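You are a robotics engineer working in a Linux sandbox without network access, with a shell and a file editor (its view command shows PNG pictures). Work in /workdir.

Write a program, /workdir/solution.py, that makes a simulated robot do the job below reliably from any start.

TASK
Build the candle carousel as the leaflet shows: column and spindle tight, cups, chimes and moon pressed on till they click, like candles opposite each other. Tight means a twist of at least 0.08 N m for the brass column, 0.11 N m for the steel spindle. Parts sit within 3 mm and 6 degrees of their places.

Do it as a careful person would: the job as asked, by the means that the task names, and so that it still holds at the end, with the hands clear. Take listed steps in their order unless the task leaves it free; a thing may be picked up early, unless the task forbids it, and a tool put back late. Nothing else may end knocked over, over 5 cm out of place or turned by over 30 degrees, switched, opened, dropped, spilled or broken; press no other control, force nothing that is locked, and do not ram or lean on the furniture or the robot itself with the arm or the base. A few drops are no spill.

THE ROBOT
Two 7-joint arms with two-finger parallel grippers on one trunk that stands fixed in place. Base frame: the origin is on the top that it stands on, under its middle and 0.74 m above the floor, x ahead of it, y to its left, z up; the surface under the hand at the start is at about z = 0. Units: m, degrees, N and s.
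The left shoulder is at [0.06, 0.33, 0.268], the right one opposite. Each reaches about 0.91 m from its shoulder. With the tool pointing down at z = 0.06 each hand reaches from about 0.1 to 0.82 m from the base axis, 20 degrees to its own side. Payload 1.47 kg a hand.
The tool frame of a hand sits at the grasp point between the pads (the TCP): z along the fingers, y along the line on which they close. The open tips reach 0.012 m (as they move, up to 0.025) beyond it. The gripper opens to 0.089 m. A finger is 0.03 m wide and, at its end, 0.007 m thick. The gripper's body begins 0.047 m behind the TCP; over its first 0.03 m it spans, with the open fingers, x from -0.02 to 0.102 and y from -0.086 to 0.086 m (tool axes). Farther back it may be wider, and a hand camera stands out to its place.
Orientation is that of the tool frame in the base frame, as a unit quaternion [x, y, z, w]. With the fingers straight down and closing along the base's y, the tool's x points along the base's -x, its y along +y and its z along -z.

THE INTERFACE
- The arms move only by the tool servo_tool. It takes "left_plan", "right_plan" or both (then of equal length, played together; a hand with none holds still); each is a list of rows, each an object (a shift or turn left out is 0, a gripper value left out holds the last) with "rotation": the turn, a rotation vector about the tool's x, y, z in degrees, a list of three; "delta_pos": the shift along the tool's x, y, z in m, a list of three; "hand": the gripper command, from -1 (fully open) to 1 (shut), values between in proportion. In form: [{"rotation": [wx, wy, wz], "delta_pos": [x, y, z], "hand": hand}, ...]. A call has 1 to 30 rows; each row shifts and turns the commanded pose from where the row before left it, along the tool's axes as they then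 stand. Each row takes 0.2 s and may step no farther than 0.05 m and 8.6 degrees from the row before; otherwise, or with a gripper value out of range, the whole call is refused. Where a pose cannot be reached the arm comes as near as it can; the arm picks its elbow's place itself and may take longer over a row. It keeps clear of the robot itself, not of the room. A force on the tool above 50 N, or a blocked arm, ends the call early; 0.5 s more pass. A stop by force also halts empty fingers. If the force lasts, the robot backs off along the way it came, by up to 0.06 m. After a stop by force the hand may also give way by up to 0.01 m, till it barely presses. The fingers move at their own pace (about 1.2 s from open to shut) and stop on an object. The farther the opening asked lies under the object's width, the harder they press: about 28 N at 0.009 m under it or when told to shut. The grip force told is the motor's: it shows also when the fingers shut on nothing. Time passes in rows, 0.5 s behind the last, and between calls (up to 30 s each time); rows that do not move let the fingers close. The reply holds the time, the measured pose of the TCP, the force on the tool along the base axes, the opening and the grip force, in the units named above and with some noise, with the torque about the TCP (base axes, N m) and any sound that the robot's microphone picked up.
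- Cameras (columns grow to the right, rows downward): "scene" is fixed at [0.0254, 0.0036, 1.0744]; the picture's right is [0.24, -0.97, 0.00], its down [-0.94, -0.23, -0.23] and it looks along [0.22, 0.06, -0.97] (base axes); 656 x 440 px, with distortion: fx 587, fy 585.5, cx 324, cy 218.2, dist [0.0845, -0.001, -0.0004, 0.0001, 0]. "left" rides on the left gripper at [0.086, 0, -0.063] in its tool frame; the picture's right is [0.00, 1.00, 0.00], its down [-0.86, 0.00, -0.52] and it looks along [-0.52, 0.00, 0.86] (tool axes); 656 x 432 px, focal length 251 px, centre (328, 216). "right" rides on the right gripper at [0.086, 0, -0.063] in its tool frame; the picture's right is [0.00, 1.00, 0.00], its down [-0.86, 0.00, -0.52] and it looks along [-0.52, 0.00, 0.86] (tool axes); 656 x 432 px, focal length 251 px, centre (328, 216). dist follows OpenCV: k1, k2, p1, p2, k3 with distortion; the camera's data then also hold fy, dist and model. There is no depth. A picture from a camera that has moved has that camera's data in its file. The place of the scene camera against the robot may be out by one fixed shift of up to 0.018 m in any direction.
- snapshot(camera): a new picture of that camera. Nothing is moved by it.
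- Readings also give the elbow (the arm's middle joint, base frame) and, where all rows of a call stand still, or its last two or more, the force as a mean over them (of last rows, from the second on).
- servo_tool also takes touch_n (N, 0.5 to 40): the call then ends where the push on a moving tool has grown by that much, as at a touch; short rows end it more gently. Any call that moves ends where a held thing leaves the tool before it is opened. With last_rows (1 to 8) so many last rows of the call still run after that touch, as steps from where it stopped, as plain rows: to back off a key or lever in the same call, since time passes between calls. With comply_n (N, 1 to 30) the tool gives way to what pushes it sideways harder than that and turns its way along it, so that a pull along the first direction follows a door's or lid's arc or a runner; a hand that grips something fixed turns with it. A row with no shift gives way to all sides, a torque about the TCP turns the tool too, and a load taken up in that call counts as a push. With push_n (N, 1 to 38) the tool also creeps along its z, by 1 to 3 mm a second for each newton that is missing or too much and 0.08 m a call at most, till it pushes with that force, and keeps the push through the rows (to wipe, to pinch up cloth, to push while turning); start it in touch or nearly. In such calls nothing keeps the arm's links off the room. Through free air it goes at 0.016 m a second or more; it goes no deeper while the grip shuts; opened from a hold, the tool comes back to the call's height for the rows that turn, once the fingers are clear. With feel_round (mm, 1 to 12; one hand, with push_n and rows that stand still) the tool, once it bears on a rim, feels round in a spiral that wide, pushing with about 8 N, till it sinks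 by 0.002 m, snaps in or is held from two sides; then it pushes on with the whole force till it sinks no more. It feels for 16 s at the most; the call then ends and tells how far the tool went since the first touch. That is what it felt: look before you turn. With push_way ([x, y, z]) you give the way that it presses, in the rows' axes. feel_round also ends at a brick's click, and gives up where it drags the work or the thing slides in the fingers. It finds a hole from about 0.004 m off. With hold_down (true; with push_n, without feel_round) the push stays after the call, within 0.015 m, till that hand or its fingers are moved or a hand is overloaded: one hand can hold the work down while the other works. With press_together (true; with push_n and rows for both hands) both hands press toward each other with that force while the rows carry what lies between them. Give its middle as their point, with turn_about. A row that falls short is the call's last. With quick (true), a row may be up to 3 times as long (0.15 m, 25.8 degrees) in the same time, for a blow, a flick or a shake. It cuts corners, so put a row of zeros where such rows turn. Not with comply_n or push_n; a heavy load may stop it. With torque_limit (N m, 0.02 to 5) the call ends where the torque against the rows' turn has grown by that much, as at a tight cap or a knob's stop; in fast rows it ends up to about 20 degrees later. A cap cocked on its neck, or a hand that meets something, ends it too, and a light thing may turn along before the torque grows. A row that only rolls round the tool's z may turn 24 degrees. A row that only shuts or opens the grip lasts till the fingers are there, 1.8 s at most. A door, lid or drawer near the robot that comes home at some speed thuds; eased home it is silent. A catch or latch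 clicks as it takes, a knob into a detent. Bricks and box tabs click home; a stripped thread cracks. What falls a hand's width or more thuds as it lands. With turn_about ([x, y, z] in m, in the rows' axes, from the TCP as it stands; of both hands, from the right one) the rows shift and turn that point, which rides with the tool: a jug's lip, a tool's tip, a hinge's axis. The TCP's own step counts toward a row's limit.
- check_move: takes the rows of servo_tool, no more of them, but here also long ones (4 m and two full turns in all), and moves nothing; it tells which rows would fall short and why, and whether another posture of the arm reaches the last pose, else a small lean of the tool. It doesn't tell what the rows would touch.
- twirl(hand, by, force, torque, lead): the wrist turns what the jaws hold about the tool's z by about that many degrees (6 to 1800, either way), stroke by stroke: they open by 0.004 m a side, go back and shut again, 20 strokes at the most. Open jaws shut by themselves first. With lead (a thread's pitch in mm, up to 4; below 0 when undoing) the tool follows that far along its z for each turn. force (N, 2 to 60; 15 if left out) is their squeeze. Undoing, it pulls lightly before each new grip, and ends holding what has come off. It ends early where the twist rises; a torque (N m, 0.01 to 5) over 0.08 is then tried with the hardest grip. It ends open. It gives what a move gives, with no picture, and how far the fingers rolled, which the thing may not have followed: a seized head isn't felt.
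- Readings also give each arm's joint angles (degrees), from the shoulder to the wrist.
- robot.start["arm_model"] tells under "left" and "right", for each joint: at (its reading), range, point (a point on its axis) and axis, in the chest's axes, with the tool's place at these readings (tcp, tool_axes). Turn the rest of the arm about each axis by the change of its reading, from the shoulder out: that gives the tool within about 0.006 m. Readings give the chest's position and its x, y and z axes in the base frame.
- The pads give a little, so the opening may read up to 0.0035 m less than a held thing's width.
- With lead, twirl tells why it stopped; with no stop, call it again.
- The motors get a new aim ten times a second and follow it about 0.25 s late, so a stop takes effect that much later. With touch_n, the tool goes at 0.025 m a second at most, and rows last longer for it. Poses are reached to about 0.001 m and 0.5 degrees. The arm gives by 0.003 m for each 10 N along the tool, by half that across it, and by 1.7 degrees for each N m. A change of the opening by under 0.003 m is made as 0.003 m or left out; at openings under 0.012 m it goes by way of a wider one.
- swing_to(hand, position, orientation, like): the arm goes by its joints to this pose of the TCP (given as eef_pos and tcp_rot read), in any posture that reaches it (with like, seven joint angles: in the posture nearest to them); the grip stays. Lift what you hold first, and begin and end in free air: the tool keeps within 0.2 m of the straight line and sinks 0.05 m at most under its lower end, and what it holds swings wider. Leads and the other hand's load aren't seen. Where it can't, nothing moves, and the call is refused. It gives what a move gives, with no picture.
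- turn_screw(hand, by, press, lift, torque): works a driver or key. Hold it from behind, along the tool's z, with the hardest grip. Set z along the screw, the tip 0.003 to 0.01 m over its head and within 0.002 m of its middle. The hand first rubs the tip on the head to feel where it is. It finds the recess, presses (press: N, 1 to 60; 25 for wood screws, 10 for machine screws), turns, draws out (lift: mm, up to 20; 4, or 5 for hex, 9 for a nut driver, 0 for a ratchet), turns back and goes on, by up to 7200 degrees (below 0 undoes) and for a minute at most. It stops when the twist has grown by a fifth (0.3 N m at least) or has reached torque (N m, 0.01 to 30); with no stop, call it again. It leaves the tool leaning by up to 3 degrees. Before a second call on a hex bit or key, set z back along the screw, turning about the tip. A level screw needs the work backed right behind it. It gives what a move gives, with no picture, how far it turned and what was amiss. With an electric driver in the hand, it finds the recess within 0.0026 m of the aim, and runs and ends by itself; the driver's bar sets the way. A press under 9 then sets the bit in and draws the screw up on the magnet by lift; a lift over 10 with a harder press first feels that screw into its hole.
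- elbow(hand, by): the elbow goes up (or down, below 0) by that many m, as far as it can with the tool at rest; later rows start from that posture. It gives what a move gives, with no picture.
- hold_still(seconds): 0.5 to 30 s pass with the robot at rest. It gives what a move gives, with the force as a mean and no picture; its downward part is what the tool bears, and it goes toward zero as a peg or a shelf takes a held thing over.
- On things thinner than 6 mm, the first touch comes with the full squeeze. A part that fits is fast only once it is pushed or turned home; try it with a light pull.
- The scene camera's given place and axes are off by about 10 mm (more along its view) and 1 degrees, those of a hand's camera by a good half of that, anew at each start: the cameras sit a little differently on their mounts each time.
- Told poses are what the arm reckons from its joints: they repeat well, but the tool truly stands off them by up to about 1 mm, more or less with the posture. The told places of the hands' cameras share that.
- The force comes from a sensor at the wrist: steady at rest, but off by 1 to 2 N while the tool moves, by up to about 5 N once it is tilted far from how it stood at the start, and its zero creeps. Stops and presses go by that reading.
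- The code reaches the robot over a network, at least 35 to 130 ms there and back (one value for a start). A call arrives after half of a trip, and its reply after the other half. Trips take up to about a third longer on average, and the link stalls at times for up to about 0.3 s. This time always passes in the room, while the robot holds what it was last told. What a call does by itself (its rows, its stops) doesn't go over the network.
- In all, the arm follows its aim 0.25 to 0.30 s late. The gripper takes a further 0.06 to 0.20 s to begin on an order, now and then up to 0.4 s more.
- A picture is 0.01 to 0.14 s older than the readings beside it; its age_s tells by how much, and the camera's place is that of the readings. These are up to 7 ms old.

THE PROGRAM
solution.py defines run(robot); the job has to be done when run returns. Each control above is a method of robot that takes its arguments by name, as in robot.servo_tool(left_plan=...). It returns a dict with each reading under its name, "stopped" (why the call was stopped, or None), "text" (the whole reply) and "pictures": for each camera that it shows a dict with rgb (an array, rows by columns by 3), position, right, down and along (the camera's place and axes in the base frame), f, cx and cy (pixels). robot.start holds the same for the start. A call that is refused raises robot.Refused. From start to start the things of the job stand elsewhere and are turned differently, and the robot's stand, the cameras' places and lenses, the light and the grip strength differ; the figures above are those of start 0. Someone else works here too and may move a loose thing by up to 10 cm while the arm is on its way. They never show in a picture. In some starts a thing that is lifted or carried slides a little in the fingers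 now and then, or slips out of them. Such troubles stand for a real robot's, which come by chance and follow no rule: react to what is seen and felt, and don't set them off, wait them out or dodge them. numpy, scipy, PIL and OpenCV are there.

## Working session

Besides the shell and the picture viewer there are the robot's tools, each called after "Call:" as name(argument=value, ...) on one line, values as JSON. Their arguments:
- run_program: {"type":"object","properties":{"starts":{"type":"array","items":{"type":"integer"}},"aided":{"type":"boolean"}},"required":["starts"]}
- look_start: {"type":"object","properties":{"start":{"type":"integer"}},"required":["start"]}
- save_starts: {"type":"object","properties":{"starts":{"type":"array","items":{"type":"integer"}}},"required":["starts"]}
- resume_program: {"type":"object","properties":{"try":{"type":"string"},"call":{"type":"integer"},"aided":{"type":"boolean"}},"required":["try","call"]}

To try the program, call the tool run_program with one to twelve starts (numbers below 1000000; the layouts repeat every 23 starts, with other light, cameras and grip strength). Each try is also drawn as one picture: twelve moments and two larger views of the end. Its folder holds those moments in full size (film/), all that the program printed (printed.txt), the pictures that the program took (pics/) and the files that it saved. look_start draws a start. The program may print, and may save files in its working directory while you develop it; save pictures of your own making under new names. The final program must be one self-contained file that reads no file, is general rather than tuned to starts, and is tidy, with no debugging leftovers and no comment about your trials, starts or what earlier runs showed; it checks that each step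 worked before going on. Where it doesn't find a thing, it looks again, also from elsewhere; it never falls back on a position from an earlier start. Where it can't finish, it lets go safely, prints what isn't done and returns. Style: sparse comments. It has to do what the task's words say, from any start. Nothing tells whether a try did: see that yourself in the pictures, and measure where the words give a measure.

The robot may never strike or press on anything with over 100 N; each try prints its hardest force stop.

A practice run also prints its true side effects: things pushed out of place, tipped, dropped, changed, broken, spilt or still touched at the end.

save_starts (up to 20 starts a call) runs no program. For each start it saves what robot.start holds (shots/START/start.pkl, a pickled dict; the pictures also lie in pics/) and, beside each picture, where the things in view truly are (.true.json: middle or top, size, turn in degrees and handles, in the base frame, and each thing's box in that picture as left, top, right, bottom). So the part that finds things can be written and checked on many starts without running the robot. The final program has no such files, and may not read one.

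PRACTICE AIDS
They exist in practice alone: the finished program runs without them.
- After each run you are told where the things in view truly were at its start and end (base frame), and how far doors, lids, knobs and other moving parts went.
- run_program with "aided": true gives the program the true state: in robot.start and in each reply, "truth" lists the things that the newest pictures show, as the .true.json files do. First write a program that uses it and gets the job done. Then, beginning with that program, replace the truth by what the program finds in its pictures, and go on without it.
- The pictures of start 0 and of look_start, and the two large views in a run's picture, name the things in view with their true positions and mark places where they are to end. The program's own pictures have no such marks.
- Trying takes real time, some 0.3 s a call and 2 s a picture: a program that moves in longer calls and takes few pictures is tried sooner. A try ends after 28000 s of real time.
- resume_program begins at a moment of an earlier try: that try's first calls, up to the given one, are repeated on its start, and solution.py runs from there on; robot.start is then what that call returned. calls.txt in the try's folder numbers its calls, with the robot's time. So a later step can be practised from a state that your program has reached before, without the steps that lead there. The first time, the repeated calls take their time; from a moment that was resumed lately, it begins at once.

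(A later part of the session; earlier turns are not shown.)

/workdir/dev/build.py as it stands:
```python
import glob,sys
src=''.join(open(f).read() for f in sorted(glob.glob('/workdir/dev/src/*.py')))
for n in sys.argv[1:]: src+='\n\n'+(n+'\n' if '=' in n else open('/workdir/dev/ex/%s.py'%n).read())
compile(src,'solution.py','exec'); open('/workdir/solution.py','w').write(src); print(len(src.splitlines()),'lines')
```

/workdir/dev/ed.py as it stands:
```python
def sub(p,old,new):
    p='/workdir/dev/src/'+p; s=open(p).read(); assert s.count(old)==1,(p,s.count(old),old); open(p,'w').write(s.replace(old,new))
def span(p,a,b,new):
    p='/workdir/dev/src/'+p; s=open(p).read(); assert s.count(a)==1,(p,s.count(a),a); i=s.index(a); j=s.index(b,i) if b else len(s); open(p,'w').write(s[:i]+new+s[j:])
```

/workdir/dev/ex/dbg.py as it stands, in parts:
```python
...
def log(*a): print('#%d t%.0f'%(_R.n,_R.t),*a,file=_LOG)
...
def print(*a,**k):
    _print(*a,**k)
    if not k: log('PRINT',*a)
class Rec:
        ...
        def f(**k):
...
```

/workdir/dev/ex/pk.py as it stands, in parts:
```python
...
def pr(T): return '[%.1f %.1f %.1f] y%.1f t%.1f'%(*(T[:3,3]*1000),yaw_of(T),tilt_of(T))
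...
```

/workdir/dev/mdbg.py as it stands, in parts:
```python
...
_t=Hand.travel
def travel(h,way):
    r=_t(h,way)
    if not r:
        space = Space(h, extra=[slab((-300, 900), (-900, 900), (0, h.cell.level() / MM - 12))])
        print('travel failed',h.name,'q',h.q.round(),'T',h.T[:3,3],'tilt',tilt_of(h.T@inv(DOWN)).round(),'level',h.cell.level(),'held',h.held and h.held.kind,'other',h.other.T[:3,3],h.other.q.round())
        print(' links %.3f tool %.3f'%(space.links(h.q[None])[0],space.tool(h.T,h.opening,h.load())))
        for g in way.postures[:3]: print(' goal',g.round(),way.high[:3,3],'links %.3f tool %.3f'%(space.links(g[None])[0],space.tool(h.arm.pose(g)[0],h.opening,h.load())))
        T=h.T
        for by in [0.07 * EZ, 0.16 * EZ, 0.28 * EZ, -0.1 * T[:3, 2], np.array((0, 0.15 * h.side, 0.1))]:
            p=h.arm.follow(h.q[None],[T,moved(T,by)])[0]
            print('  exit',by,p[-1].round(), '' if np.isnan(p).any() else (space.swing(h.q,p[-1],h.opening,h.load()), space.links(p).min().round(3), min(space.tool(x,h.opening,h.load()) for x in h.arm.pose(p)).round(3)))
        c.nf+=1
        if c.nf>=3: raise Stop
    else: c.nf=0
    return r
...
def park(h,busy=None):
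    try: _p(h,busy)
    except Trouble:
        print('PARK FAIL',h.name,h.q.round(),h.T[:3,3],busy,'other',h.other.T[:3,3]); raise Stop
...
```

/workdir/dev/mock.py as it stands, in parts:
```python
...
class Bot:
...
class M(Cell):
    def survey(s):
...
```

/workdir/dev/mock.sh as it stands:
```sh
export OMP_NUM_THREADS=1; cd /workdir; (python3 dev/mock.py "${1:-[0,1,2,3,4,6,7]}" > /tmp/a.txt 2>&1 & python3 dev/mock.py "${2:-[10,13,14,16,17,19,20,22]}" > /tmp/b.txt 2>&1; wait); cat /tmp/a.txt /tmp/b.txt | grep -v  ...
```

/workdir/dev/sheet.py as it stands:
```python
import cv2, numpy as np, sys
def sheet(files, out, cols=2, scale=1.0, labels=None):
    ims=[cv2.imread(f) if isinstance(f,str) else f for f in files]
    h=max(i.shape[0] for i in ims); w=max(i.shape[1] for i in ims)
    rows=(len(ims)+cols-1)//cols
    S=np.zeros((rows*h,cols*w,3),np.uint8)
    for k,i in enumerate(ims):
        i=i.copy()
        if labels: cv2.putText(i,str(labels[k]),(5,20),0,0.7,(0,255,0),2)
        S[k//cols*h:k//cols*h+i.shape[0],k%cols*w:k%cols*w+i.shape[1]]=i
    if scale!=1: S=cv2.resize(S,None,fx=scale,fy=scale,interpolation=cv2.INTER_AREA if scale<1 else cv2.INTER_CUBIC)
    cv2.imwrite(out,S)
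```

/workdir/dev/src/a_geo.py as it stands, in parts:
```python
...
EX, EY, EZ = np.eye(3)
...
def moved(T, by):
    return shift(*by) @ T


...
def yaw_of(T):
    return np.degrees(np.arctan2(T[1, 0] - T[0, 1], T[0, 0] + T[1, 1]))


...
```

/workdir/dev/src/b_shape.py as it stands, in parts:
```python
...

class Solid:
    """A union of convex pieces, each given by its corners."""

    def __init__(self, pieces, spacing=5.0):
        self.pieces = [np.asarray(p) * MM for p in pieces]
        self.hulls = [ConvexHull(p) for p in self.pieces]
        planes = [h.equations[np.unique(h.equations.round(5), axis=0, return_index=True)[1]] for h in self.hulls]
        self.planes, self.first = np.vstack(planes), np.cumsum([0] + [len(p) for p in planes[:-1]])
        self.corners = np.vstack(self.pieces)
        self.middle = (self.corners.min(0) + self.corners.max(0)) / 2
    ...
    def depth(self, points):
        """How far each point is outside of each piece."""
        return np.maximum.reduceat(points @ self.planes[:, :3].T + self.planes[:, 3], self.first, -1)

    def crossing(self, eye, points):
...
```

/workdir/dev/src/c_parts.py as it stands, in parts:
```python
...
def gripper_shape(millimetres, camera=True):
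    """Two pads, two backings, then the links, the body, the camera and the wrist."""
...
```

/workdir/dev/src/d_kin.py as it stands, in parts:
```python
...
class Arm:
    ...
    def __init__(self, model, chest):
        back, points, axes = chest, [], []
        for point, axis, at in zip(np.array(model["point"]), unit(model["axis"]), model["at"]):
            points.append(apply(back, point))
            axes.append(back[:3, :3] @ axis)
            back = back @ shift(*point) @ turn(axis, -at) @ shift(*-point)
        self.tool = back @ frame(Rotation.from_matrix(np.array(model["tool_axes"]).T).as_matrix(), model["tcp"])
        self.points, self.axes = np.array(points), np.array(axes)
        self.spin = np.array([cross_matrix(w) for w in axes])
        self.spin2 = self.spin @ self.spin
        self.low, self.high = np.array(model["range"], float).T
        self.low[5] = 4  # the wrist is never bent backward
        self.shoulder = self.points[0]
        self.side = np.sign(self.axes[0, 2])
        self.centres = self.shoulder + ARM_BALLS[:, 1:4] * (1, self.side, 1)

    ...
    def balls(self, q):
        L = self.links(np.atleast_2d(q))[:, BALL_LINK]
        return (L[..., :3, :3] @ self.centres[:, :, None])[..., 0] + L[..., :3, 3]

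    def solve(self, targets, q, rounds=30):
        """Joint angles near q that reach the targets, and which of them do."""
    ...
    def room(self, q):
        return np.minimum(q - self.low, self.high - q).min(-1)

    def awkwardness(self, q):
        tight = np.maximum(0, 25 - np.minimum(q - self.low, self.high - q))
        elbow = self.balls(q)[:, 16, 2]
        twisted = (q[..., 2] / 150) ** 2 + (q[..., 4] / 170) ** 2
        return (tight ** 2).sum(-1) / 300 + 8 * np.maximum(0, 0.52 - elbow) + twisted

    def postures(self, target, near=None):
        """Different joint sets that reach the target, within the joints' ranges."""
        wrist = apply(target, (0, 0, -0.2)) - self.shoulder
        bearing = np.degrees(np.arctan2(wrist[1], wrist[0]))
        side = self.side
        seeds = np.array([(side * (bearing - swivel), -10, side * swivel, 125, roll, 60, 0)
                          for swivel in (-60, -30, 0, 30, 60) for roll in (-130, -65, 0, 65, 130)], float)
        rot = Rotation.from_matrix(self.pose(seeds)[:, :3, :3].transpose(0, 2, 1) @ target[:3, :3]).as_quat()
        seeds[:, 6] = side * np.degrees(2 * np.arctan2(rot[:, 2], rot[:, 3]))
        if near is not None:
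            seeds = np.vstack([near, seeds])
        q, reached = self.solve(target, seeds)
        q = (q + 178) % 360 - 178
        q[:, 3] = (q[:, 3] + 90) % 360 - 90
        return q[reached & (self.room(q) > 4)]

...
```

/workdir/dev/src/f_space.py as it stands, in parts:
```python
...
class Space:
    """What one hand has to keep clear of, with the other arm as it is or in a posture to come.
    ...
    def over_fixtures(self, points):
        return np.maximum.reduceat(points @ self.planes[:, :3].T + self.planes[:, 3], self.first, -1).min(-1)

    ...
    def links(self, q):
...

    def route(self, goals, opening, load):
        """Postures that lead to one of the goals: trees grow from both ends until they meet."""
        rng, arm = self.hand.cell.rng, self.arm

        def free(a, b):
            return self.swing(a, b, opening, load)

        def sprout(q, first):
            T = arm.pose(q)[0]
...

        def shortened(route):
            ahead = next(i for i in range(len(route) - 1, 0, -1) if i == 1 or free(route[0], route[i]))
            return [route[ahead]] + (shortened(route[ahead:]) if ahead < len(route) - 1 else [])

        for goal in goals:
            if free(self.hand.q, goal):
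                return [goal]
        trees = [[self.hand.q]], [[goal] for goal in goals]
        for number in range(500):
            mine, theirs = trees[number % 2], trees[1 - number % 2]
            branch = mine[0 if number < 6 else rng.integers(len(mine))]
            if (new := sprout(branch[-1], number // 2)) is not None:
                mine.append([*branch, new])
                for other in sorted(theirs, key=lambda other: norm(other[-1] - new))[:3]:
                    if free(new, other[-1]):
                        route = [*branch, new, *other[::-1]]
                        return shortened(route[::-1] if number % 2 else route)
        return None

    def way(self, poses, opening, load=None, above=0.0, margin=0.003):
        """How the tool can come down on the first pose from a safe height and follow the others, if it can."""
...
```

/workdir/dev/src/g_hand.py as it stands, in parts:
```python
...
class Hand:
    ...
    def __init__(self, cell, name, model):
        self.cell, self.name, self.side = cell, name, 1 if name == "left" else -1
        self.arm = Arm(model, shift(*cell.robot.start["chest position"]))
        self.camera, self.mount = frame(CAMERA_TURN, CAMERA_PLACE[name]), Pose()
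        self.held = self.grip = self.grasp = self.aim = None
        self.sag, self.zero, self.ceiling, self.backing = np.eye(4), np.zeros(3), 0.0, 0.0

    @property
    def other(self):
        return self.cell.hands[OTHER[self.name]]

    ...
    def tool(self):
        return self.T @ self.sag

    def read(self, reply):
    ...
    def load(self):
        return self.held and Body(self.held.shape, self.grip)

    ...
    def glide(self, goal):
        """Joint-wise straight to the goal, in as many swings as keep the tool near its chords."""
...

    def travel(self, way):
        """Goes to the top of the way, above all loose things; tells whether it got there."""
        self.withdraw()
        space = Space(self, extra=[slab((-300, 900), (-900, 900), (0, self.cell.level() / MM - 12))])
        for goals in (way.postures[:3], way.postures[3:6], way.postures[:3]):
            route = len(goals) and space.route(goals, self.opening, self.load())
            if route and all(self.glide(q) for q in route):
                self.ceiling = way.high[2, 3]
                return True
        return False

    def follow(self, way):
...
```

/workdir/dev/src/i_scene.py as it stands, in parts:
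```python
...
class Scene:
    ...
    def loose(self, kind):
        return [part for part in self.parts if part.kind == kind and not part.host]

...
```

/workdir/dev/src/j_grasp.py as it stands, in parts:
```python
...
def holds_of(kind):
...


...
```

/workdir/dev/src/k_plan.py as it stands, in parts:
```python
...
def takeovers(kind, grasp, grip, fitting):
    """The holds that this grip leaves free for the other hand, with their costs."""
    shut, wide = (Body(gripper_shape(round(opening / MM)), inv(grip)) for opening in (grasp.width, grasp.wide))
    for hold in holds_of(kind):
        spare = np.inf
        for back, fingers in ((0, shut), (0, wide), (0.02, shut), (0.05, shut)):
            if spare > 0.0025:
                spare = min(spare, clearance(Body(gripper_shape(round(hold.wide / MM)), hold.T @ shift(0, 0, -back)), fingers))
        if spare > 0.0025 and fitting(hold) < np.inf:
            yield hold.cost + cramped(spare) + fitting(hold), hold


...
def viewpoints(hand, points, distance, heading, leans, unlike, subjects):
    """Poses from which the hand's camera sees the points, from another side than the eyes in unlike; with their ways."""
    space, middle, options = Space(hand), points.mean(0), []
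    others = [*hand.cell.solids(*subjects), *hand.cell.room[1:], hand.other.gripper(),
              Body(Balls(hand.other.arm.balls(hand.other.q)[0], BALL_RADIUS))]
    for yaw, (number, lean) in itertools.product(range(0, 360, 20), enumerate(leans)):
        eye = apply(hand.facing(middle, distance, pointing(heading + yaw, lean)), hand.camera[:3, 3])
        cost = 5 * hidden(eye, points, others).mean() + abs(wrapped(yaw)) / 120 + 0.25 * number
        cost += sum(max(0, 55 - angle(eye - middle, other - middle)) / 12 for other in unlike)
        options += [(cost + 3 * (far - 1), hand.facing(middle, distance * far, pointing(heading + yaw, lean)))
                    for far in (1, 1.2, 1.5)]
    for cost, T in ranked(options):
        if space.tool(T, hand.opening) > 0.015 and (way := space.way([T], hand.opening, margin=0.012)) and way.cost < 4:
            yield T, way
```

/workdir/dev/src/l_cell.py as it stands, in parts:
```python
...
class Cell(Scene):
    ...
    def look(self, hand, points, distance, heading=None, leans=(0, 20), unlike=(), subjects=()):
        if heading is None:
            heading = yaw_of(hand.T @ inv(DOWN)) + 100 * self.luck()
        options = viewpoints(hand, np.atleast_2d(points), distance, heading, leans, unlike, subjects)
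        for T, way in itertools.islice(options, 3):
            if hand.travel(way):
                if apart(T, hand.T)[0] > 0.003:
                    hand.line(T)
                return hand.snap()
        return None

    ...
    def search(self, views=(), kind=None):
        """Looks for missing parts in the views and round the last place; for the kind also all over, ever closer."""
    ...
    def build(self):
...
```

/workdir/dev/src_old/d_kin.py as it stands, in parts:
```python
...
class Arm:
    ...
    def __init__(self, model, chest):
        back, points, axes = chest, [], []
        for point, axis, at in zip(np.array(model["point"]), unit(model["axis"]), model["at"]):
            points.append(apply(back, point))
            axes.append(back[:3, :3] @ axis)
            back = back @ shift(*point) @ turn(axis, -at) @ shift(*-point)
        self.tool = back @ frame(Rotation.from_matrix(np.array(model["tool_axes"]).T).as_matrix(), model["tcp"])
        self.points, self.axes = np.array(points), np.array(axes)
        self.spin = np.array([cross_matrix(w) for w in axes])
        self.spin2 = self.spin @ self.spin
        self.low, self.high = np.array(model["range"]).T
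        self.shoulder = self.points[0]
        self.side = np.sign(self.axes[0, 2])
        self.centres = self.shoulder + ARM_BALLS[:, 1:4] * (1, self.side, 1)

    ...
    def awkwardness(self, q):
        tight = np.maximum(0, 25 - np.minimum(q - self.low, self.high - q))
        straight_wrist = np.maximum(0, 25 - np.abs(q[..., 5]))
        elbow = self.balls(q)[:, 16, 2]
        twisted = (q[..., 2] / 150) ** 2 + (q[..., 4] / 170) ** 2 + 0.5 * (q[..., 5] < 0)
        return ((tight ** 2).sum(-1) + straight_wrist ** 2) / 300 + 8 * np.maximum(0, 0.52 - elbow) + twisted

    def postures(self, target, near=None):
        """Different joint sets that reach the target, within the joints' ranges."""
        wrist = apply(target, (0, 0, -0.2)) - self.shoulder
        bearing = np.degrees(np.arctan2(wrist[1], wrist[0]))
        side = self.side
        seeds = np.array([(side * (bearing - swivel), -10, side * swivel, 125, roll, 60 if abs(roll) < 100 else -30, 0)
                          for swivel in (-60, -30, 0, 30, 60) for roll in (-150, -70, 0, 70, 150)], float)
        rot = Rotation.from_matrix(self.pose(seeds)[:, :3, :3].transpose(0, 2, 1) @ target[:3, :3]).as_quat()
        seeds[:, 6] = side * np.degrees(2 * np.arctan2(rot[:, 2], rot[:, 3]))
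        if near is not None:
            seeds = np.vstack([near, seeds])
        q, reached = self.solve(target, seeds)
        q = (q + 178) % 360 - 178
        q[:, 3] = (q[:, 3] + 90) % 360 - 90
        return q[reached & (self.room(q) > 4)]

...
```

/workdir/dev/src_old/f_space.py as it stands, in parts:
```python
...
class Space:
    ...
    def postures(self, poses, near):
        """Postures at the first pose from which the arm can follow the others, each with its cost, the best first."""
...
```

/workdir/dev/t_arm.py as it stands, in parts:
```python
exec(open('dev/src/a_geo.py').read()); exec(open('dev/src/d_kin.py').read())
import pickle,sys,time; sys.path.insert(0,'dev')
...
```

```bash
cd /workdir && python3 - <<'E'
exec(open('/workdir/dev/ed.py').read())
sub('f_space.py',"def route(self, goals, opening, load):","def route(self, goals, opening, load, effort):")
sub('f_space.py','''        trees = [[self.hand.q]], [[goal] for goal in goals]
        for number in range(500):
''','''        trees = [[self.hand.q]], [[goal] for goal in goals]
        for earlier in self.hand.trail[:-6:-1]:
            if not free(trees[0][-1][-1], earlier):
                break
            trees[0].append([*trees[0][-1], earlier])
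            for goal in goals:
                if free(earlier, goal):
                    return shortened([*trees[0][-1], goal])
        for number in range(effort):
''')
sub('g_hand.py',"    def travel(self, way):","    def travel(self, way, effort=300):")
sub('g_hand.py','''            route = len(goals) and space.route(goals, self.opening, self.load())
            if route and all(self.glide(q) for q in route):
                self.ceiling = way.high[2, 3]
                return True
        return False
''','''            route = len(goals) and space.route(goals, self.opening, self.load(), effort)
            if route:
                self.trail = [self.q, *route]
                if all(self.glide(q) for q in route):
                    self.ceiling = way.high[2, 3]
                    return True
        return False
''')
sub('g_hand.py',"        self.held = self.grip = self.grasp = self.aim = None\n","        self.held = self.grip = self.grasp = self.aim = None\n        self.trail = []\n")
sub('l_cell.py','''        for T, way in itertools.islice(options, 3):
            if hand.travel(way):''','''        for number, (T, way) in enumerate(itertools.islice(options, 7)):
            if hand.travel(way, 12 if number < 5 else 60):''')
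sub('k_plan.py',"if space.tool(T, hand.opening) > 0.015 and (way := space.way([T], hand.opening, margin=0.012)) and way.cost < 4:",
"if space.tool(T, hand.opening) > 0.018 and (way := space.way([T], hand.opening, margin=0.014)) and way.cost < 3.5:")
E
cat > /tmp/p.py <<'E'
import sys,signal,cProfile,pstats
sys.argv=['x','[]']
exec(open('/workdir/dev/mock.py').read())
class Stop(Exception): pass
def h(*a): raise Stop
signal.signal(signal.SIGALRM,h); signal.alarm(150)
c=M(Bot(0)); c.k=0; pr=cProfile.Profile(); pr.enable()
try: c.build()
except Stop:
    import traceback; print([(f.name,f.lineno) for f in traceback.extract_tb(sys.exc_info()[2])])
pr.disable(); print(c.out); pstats.Stats(pr).sort_stats('cumtime').print_stats(22)
E
export OMP_NUM_THREADS=1; (timeout 400 python3 -u dev/mdbg.py "[14,22]" > /tmp/b.txt 2>&1 & python3 /tmp/p.py 2>&1 | cut -c1-200 | grep -v '^$' | head -40; wait); cut -c1-250 /tmp/b.txt | grep -v '  exit\| goal'
```

```text
[('<module>', 8), ('build', 507), ('fetch', 275), ('choose', 209), ('inspect', 52), ('look_round', 61), ('look', 56), ('look', 48), ('travel', 163), ('route', 119), ('free', 99), ('swing', 90), ('tool
['survey[9, 8]', 'col/l', 'roll283', 'bar/r0', 'spi/l', 'roll268', 'chi/r', 'chi/r', 'cup/r', 'cup/l', 'cup/l', 'cup/l', 'DOWN([40. 14.  5.] tilt 0)', 'pur/l', 'pur/l', 'whi/l', 'whi/l', 'hub/r']
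         14403580 function calls (14229740 primitive calls) in 149.993 seconds
   Ordered by: cumulative time
   List reduced from 478 to 22 due to restriction <22>
   ncalls  tottime  percall  cumtime  percall filename:lineno(function)
        1    0.000    0.000  149.992  149.992 /workdir/dev/src/l_cell.py:499(build)
       16    0.002    0.000  140.898    8.806 /workdir/dev/src/l_cell.py:273(fetch)
170264/5045    0.184    0.000  139.038    0.028 {built-in method builtins.min}
    76/34    0.001    0.000  139.034    4.089 /workdir/dev/src/j_grasp.py:108(cheapest)
      110    0.049    0.000  135.545    1.232 /workdir/dev/src/k_plan.py:8(picks)
      235    0.006    0.000  122.204    0.520 /workdir/dev/src/k_plan.py:18(<genexpr>)
        2    0.002    0.001  120.021   60.010 /workdir/dev/src/l_cell.py:282(indirect)
26857/25772    0.027    0.000  117.216    0.005 {built-in method builtins.any}
     1573    0.008    0.000  116.682    0.074 /workdir/dev/src/l_cell.py:283(usable)
     1350    0.628    0.000  115.828    0.086 /workdir/dev/src/k_plan.py:82(takeovers)
    64148    0.092    0.000  113.639    0.002 /workdir/dev/src/j_grasp.py:99(clearance)
   192444    0.330    0.000  113.409    0.001 /workdir/dev/src/j_grasp.py:101(<genexpr>)
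   180150   34.215    0.000  112.007    0.001 /workdir/dev/src/b_shape.py:62(depth)
   220142   79.392    0.000   79.392    0.000 {method 'reduceat' of 'numpy.ufunc' objects}
    21643    0.044    0.000   16.662    0.001 /workdir/dev/src/f_space.py:45(tool)
    23727    2.781    0.000   16.388    0.001 /workdir/dev/src/f_space.py:36(around)
      101    0.002    0.000   13.559    0.134 /workdir/dev/src/l_cell.py:277(direct)
      589    0.054    0.000   11.758    0.020 /workdir/dev/src/f_space.py:140(way)
      188    0.042    0.000    9.725    0.052 /workdir/dev/src/k_plan.py:49(seatings)
       14    0.002    0.000    7.955    0.568 /workdir/dev/src/l_cell.py:447(place)
       64    0.005    0.000    7.136    0.112 <string>:55(look)
       64    0.001    0.000    7.131    0.111 /workdir/dev/src/l_cell.py:43(look)
Traceback (most recent call last):
  File "/workdir/dev/mdbg.py", line 30, in <module>
    try: c.build()
         ~~~~~~~^^
  File "/workdir/dev/src/l_cell.py", line 500, in build
    self.survey()
    ~~~~~~~~~~~^^
  File "<string>", line 42, in survey
  File "/workdir/dev/src/l_cell.py", line 72, in scan
    if view := self.look(hand, (x, aside * hand.side, 0.02), distance, turned - heading * hand.side, (0,)):
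               ~~~~~~~~~^^^^^^^^^^^^^^^^^^^^^^^^^^^^^^^^^^^^^^^^^^^^^^^^^^^^^^^^^^^^^^^^^^^^^^^^^^^^^^^^^^
  File "<string>", line 56, in look
  File "/workdir/dev/src/l_cell.py", line 48, in look
    if hand.travel(way, 12 if number < 5 else 60):
       ~~~~~~~~~~~^^^^^^^^^^^^^^^^^^^^^^^^^^^^^^^
TypeError: travel() takes 2 positional arguments but 3 were given
```

```bash
cd /workdir && cat > /tmp/t.py <<'E'
exec(open('/workdir/dev/lib.py').read())
g=gripper_shape(20); print(len(g.planes),len(g.pieces),len(g.skin))
P32=g.planes.astype(np.float32); spans=list(zip(g.first,[*g.first[1:],len(g.planes)]))
def d2(points):
    d=P32[:,:3]@points.T.astype(np.float32)+P32[:,3:]
    return np.stack([d[a:b].max(0) for a,b in spans],-1)
for n in (5,43,300,2000):
    p=np.random.rand(n,3)*0.1
    for f in (g.depth,d2):
        t=time.process_time()
        for i in range(300): r=f(p)
        print(n,'%.3f ms'%((time.process_time()-t)/0.3),end=' ')
    print(np.abs(g.depth(p)-d2(p)).max())
E
OMP_NUM_THREADS=1 python3 /tmp/t.py; python3 -c "
import pickle,numpy as np
p=pickle.load(open('/workdir/dev/v/det0.pkl','rb'))[0]
for k,T in p:
    if 'candle' in k: print(k,T[:3,3].round(3),T[:3,2].round(2))"
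```

```text
158 15 1636
5 0.008 ms 5 0.048 ms 1.557677364871779e-08
43 0.027 ms 43 0.045 ms 1.6802919722280762e-08
300 0.310 ms 300 0.065 ms 1.8143720192931312e-08
2000 1.706 ms 2000 0.233 ms 1.92474850779778e-08
purple candle [0.205 0.415 0.003] [ 0.   -0.01  1.  ]
purple candle [0.345 0.416 0.003] [ 0. -0.  1.]
white candle [0.274 0.415 0.004] [0. 0. 1.]
white candle [0.414 0.415 0.003] [0.01 0.01 1.  ]
```

```bash
cd /workdir && python3 - <<'E'
exec(open('/workdir/dev/ed.py').read())
sub('b_shape.py','''class Solid:
    """A union''','''def outside(planes, first, points):
    """How far each point is outside of each group of planes; first tells where the groups begin."""
    heights = np.float32(planes[:, :3]) @ np.float32(points).reshape(-1, 3).T + np.float32(planes[:, 3:])
    groups = [heights[a:b].max(0) for a, b in zip(first, [*first[1:], None])]
    return np.array(groups).T.reshape(*np.shape(points)[:-1], len(first))


class Solid:
    """A union''')
sub('b_shape.py','''        """How far each point is outside of each piece."""
        return np.maximum.reduceat(points @ self.planes[:, :3].T + self.planes[:, 3], self.first, -1)
''','''        return outside(self.planes, self.first, points)
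''')
sub('f_space.py',"return np.maximum.reduceat(points @ self.planes[:, :3].T + self.planes[:, 3], self.first, -1).min(-1)","return outside(self.planes, self.first, points).min(-1)")
sub('k_plan.py','''        spare = np.inf
        for back,''','''        spare = np.inf if fitting(hold) < np.inf else 0
        for back,''')
sub('k_plan.py',"        if spare > 0.0025 and fitting(hold) < np.inf:\n","        if spare > 0.0025:\n")
s=open('/workdir/dev/mdbg.py').read().replace("def travel(h,way):\n    r=_t(h,way)\n    if not r:","def travel(h,way,effort=300):\n    r=_t(h,way,effort)\n    if not r and effort==300:")
open('/workdir/dev/mdbg.py','w').write(s)
E
cat > /tmp/t.py <<'E'
import sys
sys.argv=['x','[]']
exec(open('/workdir/dev/mock.py').read())
c=M(Bot(0)); c.k=0; c.survey(); h=c.hands['left']; h.other.park()
p=min(c.loose('purple candle'),key=lambda p:p.T[0,3]); sp=Space(h,[p]); h.arm.low[5]=-95
for hold in holds_of('purple candle')[::8]:
    T=p.T@hold.T; q=h.arm.postures(T); print(T[:3,3],yaw_of(T),len(q))
    for x,l in list(zip(q,sp.links(q)))[::5]: print('   ',x.round(),'%.3f'%l)
E
OMP_NUM_THREADS=1 python3 /tmp/t.py | head -24
```

```text
[0.21 0.41 0.1 ] 148.24751008736663 0
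[0.21 0.41 0.1 ] 88.24751008723254 0
[0.21 0.41 0.1 ] 28.247510087372213 0
[0.21 0.41 0.1 ] -31.752489912633376 0
[0.21 0.41 0.1 ] -91.75248991276747 0
[0.21 0.41 0.1 ] -151.7524899126278 0
```

```bash
cd /workdir && cat > /tmp/t.py <<'E'
import sys
sys.argv=['x','[]']
exec(open('/workdir/dev/mock.py').read())
c=M(Bot(0)); c.k=0; c.survey(); h=c.hands['left']; h.other.park()
p=min(c.loose('purple candle'),key=lambda p:p.T[0,3]); sp=Space(h,[p]); h.arm.low[5]=-95
rng=np.random.default_rng(0); a=h.arm
for dz in (0,0.05,0.1):
  T=moved(p.T@holds_of('purple candle')[0].T,dz*EZ)
  q,ok=a.solve(T,rng.uniform(a.low,a.high,(600,7)),60); q=(q+178)%360-178; q[:,3]=(q[:,3]+90)%360-90; q=q[ok&(a.room(q)>2)]
  l=sp.links(q); print(dz,len(q),len(a.postures(T)))
  for i in np.argsort(a.awkwardness(q))[::max(1,len(q)//8)]: print('   ',q[i].round(),'%.3f'%l[i])
E
OMP_NUM_THREADS=1 python3 /tmp/t.py | head -40
```

```text
0 166 0
    [ 43. -35. -52. 161. 143. -49. 117.] 0.035
    [ 24. -24. -41. 159. 156. -43.  98.] 0.035
    [-138.   35.  128.  161.  143.  -49.  117.] 0.004
    [-128.   44.  123.  163.  135.  -55.  128.] -0.001
    [  63.   52. -121.  164. -130.  -61.   -7.] 0.035
    [ 68. -70. -63. 167. 120. -77. 150.] -0.045
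    [ 120.   18. -156.  158. -169.  -40.   48.] 0.035
    [ 103.   96. -122.  178.   58.   97. -161.] -0.055
    [  98.  104. -118.  177.   62.  105. -166.] -0.056
0.05 255 25
    [ 34. -38. -42. 156. 151. -58. 109.] 0.037
    [-114.  -56.   50.  159. -138.  -70.   -3.] -0.014
    [  68.   53. -130.  159. -139.  -67.   -0.] 0.037
    [ -18.  -71.  -12.  176.  -12.   75. -105.] 0.037
    [  3. -79. -32. 174. -32.  84. -86.] 0.037
    [ 26. -96. -46. 171. -47. 103. -67.] 0.037
    [-155.   95.  135.  171.  -46.  101.  -68.] -0.003
    [ 75. -83. -54. 164. 127. -93. 156.] -0.053
    [ 143.   71. -173.  176.    7.   75. -122.] 0.033
0.1 216 25
    [ 33. -42. -37. 151. 154. -68. 109.] 0.035
    [ -13.  -72.  -13.  168.  -13.   84. -102.] 0.035
    [ -60.  -76.   23.  167.   22.   88. -142.] -0.007
    [-143.   44.  141.  151.  152.  -69.  112.] -0.036
    [  97.   38. -147.  150. -159.  -65.   29.] 0.035
    [ -54.  -30.   16.  148. -172.  -61.   50.] 0.022
    [ -90.  -92.   37.  164.   38.  104. -166.] -0.054
    [-168.   80.  151.  166.  -29.   93.  -81.] -0.011
```

```bash
cd /workdir && python3 - <<'E'
import re,glob,numpy as np
for f in glob.glob('/workdir/runs/026_*/log.txt'):
    rows=[]
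    for l in open(f):
        m=re.search(r'^#(\d+).* swing (\w) \[(.*?)\].* q \[(.*?)\] off (\d+)',l)
        if m: rows.append((int(m[1]),m[2],np.array(m[3].split(),float),np.array(m[4].split(),int),int(m[5])))
    fl=[r for r in rows if r[3][5]<8]
    print(f,len(rows),'flipped',len(fl),'offs',np.percentile([r[4] for r in rows],[50,90,99]))
    for r in fl[:14]: print('  ',r)
E
grep -c REFUSED runs/026_*/log.txt; grep REFUSED runs/026_*/log.txt | cut -c1-250 | head -8
```

```text
/workdir/runs/026_start10/log.txt 71 flipped 7 offs [1.  2.  4.2]
   (40, 'l', array([105.4, 159.2, 213.2]), array([  40,  -30,   22,  146, -167,  -64, -106]), 1)
   (42, 'l', array([313. , -59.1, 404.4]), array([  21,  -32,   20,  133, -123,  -17,  -97]), 0)
   (127, 'r', array([ 218.3, -285.2,  154.4]), array([ 66, -36, -33, 156, 157, -55, -84]), 1)
   (136, 'r', array([ 411.4, -240.3,  206.5]), array([ 60, -29, -23, 153, 120, -29, -44]), 0)
   (137, 'r', array([ 457.3, -175.5,  251.2]), array([ 56, -27, -17, 152, 101, -16, -24]), 0)
   (138, 'r', array([458. , -99.2, 275.9]), array([ 51, -25, -11, 151,  81,  -3,  -4]), 0)
   (345, 'r', array([ 231.5, -319. ,  149.7]), array([  58,  -32,  -37,  155,  157,  -54, -124]), 1)
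/workdir/runs/026_start2/log.txt 1155 flipped 80 offs [1. 3. 9.]
   (40, 'l', array([106.1, 159.3, 213.4]), array([  41,  -30,   22,  146, -168,  -63, -105]), 0)
   (42, 'l', array([307.5, -62.2, 403.3]), array([  22,  -32,   20,  132, -124,  -17,  -95]), 1)
   (117, 'r', array([ 228.1, -224.1,  137.4]), array([ 88, -24, -43, 150, 159, -49,  31]), 2)
   (121, 'r', array([ 229.6, -223.5,  206.8]), array([ 89, -32, -38, 144, 158, -64,  35]), 3)
   (131, 'r', array([ 186.4, -265.5,  152.9]), array([ 73, -37, -30, 158, 160, -56,  -5]), 2)
   (140, 'r', array([ 387.3, -218.3,  206. ]), array([ 60, -32, -18, 155, 123, -29,  23]), 2)
   (141, 'r', array([ 438.2, -165. ,  249.7]), array([ 54, -29, -13, 153, 105, -16,  36]), 3)
   (142, 'r', array([ 450. , -102.2,  277.7]), array([ 46, -27,  -6, 152,  81,  -2,  55]), 3)
   (226, 'l', array([ 98.1, 167.1, 184.5]), array([ 111,  -31,  -23,  151,  167,  -59, -112]), 0)
   (228, 'l', array([409.7, -16. , 325.1]), array([ 71, -22, -12, 146,  72, -12, -98]), 4)
   (261, 'r', array([ 365.4, -489.6,  254.3]), array([ 11, -47, -19, 158, 123, -26,  69]), 1)
   (262, 'r', array([ 147.5, -453.1,  186.7]), array([ -6, -39, -29, 154, 160, -63,  80]), 1)
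   (381, 'l', array([286. ,  73.8, 155.6]), array([ 83, -17,  -7, 156, 117, -28, -58]), 4)
   (382, 'l', array([ 98.4, 166.9, 185.3]), array([127, -36, -32, 152, 159, -61, -99]), 1)
/workdir/runs/026_start7/log.txt 149 flipped 17 offs [1.   3.   5.52]
   (49, 'l', array([255.7, 277.5, 144.2]), array([   8,  -35,  -49,  169, -155,  -36, -107]), 1)
   (53, 'l', array([256. , 276.4, 214.3]), array([  -3,  -43,  -28,  162, -154,  -50,  -92]), 1)
   (81, 'l', array([362.5, 491.6, 265.6]), array([  7, -49, -16, 158, 125, -25,  66]), 0)
   (82, 'l', array([147.9, 453.6, 184.6]), array([ -7, -39, -28, 154, 160, -62,  80]), 1)
   (104, 'r', array([ 366. , -491.2,  256. ]), array([ 12, -47, -20, 158, 122, -27,  70]), 1)
   (105, 'r', array([ 147.6, -453.3,  187.5]), array([ -6, -39, -29, 154, 160, -63,  80]), 1)
   (107, 'r', array([ 406.3, -499.9,  243.6]), array([ 16, -33, -24, 150, 123, -24,  61]), 1)
   (116, 'r', array([234.9,   1.6, 487. ]), array([ 84, -57,  -1, 151, 100, -13, -54]), 4)
   (117, 'r', array([  28.3, -179.9,  137.1]), array([137, -29, -24, 158, 165, -50, -15]), 4)
   (121, 'r', array([  28.3, -179.1,  207.4]), array([135, -35, -20, 150, 168, -64, -16]), 1)
   (190, 'r', array([  28.8, -179.4,  217.2]), array([148, -39, -26, 149, 162, -68,  -6]), 4)
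   (191, 'r', array([  28.4, -179.3,  137.5]), array([149, -32, -32, 158, 159, -52,  -5]), 4)
   (195, 'r', array([364.3, -46.2, 369.1]), array([ 90, -42, -22, 142, 112, -31, -23]), 1)
   (196, 'r', array([ 444.3, -373.5,  734.7]), array([ 33, -50, -14, 126,  63, -10, -39]), 1)
runs/026_start10/log.txt:3
runs/026_start2/log.txt:4
runs/026_start7/log.txt:0
runs/026_start10/log.txt:#135 t242 REFUSED swing_to right it found no way there; nothing moved [ 51. -25. -11. 151.  81.  -3.  -4.] from [ 69. -33. -35. 155. 157. -56. -83.]
runs/026_start10/log.txt:#136 t244 REFUSED swing_to right it found no way there; nothing moved [ 51. -25. -11. 151.  81.  -3.  -4.] from [ 60. -29. -23. 153. 120. -29. -44.]
runs/026_start10/log.txt:#138 t247 REFUSED swing_to right it found no way there; nothing moved [ 33. -17.  13. 147.   5.  50.  75.] from [ 51. -25. -11. 151.  81.  -3.  -4.]
runs/026_start2/log.txt:#139 t241 REFUSED swing_to right it found no way there; nothing moved [ 25. -16.  13. 146.   6.  50. 111.] from [ 74. -37. -30. 159. 160. -56.  -3.]
runs/026_start2/log.txt:#139 t241 REFUSED swing_to right it found no way there; nothing moved [ 49. -27.  -8. 152.  83.  -3.  54.] from [ 74. -37. -30. 159. 160. -56.  -3.]
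runs/026_start2/log.txt:#140 t243 REFUSED swing_to right it found no way there; nothing moved [ 49. -27.  -8. 152.  83.  -3.  54.] from [ 60. -32. -18. 155. 123. -29.  23.]
runs/026_start2/log.txt:#142 t246 REFUSED swing_to right it found no way there; nothing moved [ 25. -16.  13. 146.   6.  50. 111.] from [ 46. -27.  -6. 152.  81.  -2.  55.]
```

```bash
cd /workdir && python3 - <<'E'
exec(open('/workdir/dev/ed.py').read())
sub('d_kin.py','''        self.low, self.high = np.array(model["range"], float).T
        self.low[5] = 4  # the wrist is never bent backward
''','''        self.low, self.high = np.array(model["range"]).T
''')
sub('d_kin.py','''        elbow = self.balls(q)[:, 16, 2]
''','''        straight_wrist = np.maximum(0, 25 - np.abs(q[..., 5]))
        elbow = self.balls(q)[:, 16, 2]
''')
sub('d_kin.py',''' + (q[..., 4] / 170) ** 2
        return (tight ** 2).sum(-1) / 300 +''',''' + (q[..., 4] / 170) ** 2 + 0.8 * (q[..., 5] < 0)
        return ((tight ** 2).sum(-1) + straight_wrist ** 2) / 300 +''')
sub('d_kin.py',"125, roll, 60, 0)","125, roll, 60 if abs(roll) < 100 else -30, 0)")
sub('d_kin.py',"for roll in (-130, -65, 0, 65, 130)]","for roll in (-150, -70, 0, 70, 150)]")
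E
sed -i 's/python3 dev/timeout 540 python3 -u dev/g' dev/mock.sh; time bash dev/mock.sh
```

```text
      1 0 bar/r0 .. hub/r HO[ 37 -20  14] van/l1 van/r0 van/r1(-0.2) van/r1(-0.2) DOWN([ 28. -24.   3.] tilt 89) HO[ 37 -21  14] van/l1(-0.2) HO[ 37 -22  12] moo/l | t 1253 calls 784 cpu 28
      1 1 bar/r0 .. hub/r van/r1 van/r0 van/r1(-0.2) van/r1(-2.5) DRAG(r [ -0. -50.   0.] tilt 0) HO[ 37 -20  14] van/l1(-0.2) HO[ 37 -22  12] moo/l | t 1183 calls 760 cpu 29
      1 2 bar/r6(-6.3) .. hub/r van/r0 nolook(l) van/r0 van/r1(-0.2) van/r0(-0.2) HO[ 30 -21  18] van/l0(-0.2) HO[ 37 -22  16] moo/l | t 1113 calls 735 cpu 25
      1 3 bar/r0 chi/r chi/r nolook(r) cup/l cup/l cup/l cup/l pur/l pur/l whi/l whi/l hub/r van/r3 van/r1 van/r1(-0.2) van/r1(-0.2) DRAG(r [ -0. -50.   0.] tilt 0) DOWN([ 32. -20.   3.] tilt 85) HO[ 38 -21  13] van/l0(-0.2) HO[ 37 -22  12] moo/l | t 1129 call
      1 4 bar/r3 chi/r chi/r cup/l nolook(r) cup/l cup/l cup/l pur/l pur/l whi/l whi/l hub/r van/r0 nolook(r) HO[ 38 -21  13] van/l0 van/r0(-0.2) van/r1(-0.2) van/r1(-0.2) HO[ 37 -22  12] moo/l | t 1100 calls 715 cpu 31
      1 6 bar/r0 .. hub/r van/r1 DRAG(r [ 0. 50.  0.] tilt 35) DOWN([ 32. -22.   3.] tilt 88) HO[ 37 -20  14] van/l1 van/r0(-0.2) van/r1(-0.2) van/r1(-0.2) HO[ 37 -23  18] moo/l | t 1191 calls 772 cpu 36
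      1 7 bar/r0 .. hub/r van/r0 HO[ 38 -21  13] van/l0 van/r0(-0.2) van/r1(-0.2) van/r1(-0.2) HO[ 37 -22  12] moo/l | t 1137 calls 730 cpu 23
      1 10 bar/r0 .. hub/r van/r2 van/r3 van/r1(-0.2) van/r1(-0.2) HO[ 37 -20  19] van/l1(-0.2) HO[ 37 -22  16] moo/l | t 1079 calls 721 cpu 21
      1 13 HO[ 36 -21  15] bar/l6 chi/r chi/r cup/l nolook(r) cup/l cup/l cup/l pur/l pur/l whi/l whi/l hub/r van/r0 van/r0 van/r0(-0.2) van/r1(-0.2) HO[ 38 -21  25] van/l0(-0.2) HO[ 37 -22  16] moo/l | t 1114 calls 735 cpu 28
      1 14 bar/l5 .. hub/r van/r0 van/r0 van/r1(-0.2) van/r0(-0.2) HO[ 38 -20  18] van/l0(-0.2) DOWN([ 22. -16.   2.] tilt 0) moo/r | t 1163 calls 753 cpu 28
      1 16 bar/r0 spi/r roll293 .. hub/r HO[ 30 -21  13] van/l0 van/r0 van/r1(-0.2) van/r1(-0.2) van/r1(-0.2) HO[ 37 -22  12] moo/l | t 1144 calls 726 cpu 32
      1 17 bar/r3 .. hub/r van/r0 nolook(l) van/r0 van/r1(-0.2) van/r1(-0.2) HO[ 30 -21  18] van/l0(-0.2) HO[ 37 -21  16] moo/l | t 1106 calls 725 cpu 25
      1 19 bar/r3 .. hub/r DRAG(r [-19. -46.   0.] tilt 0) van/r0 van/r1 van/r1(-0.2) van/r1(-0.2) HO[ 31 -21  25] van/l3 HO[ 37 -21  11] moo/l | t 1133 calls 741 cpu 30
      1 20 DOWN([20. -8.  1.] tilt 0) bar/r0 .. hub/r van/r2 van/r3 HO[ 29 -20  25] van/l1(-0.2) van/r0(-0.2) van/r1(-0.2) HO[ 37 -22  24] moo/l | t 1194 calls 767 cpu 32
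      1 22 bar/r4 chi/r chi/r cup/l nolook(r) cup/l cup/l cup/l pur/l pur/l whi/l whi/l hub/r van/r2 van/r1 van/r0(-0.2) van/r0(-0.2) van/r1(-0.2) HO[ 37 -22  11] moo/l | t 1077 calls 706 cpu 30
real	4m17.088s
user	7m8.373s
sys	0m1.094s
```

```bash
cd /workdir
python3 dev/build.py pk dbg "CAP=2500" "MOST=8"
```

```text
2347 lines
```

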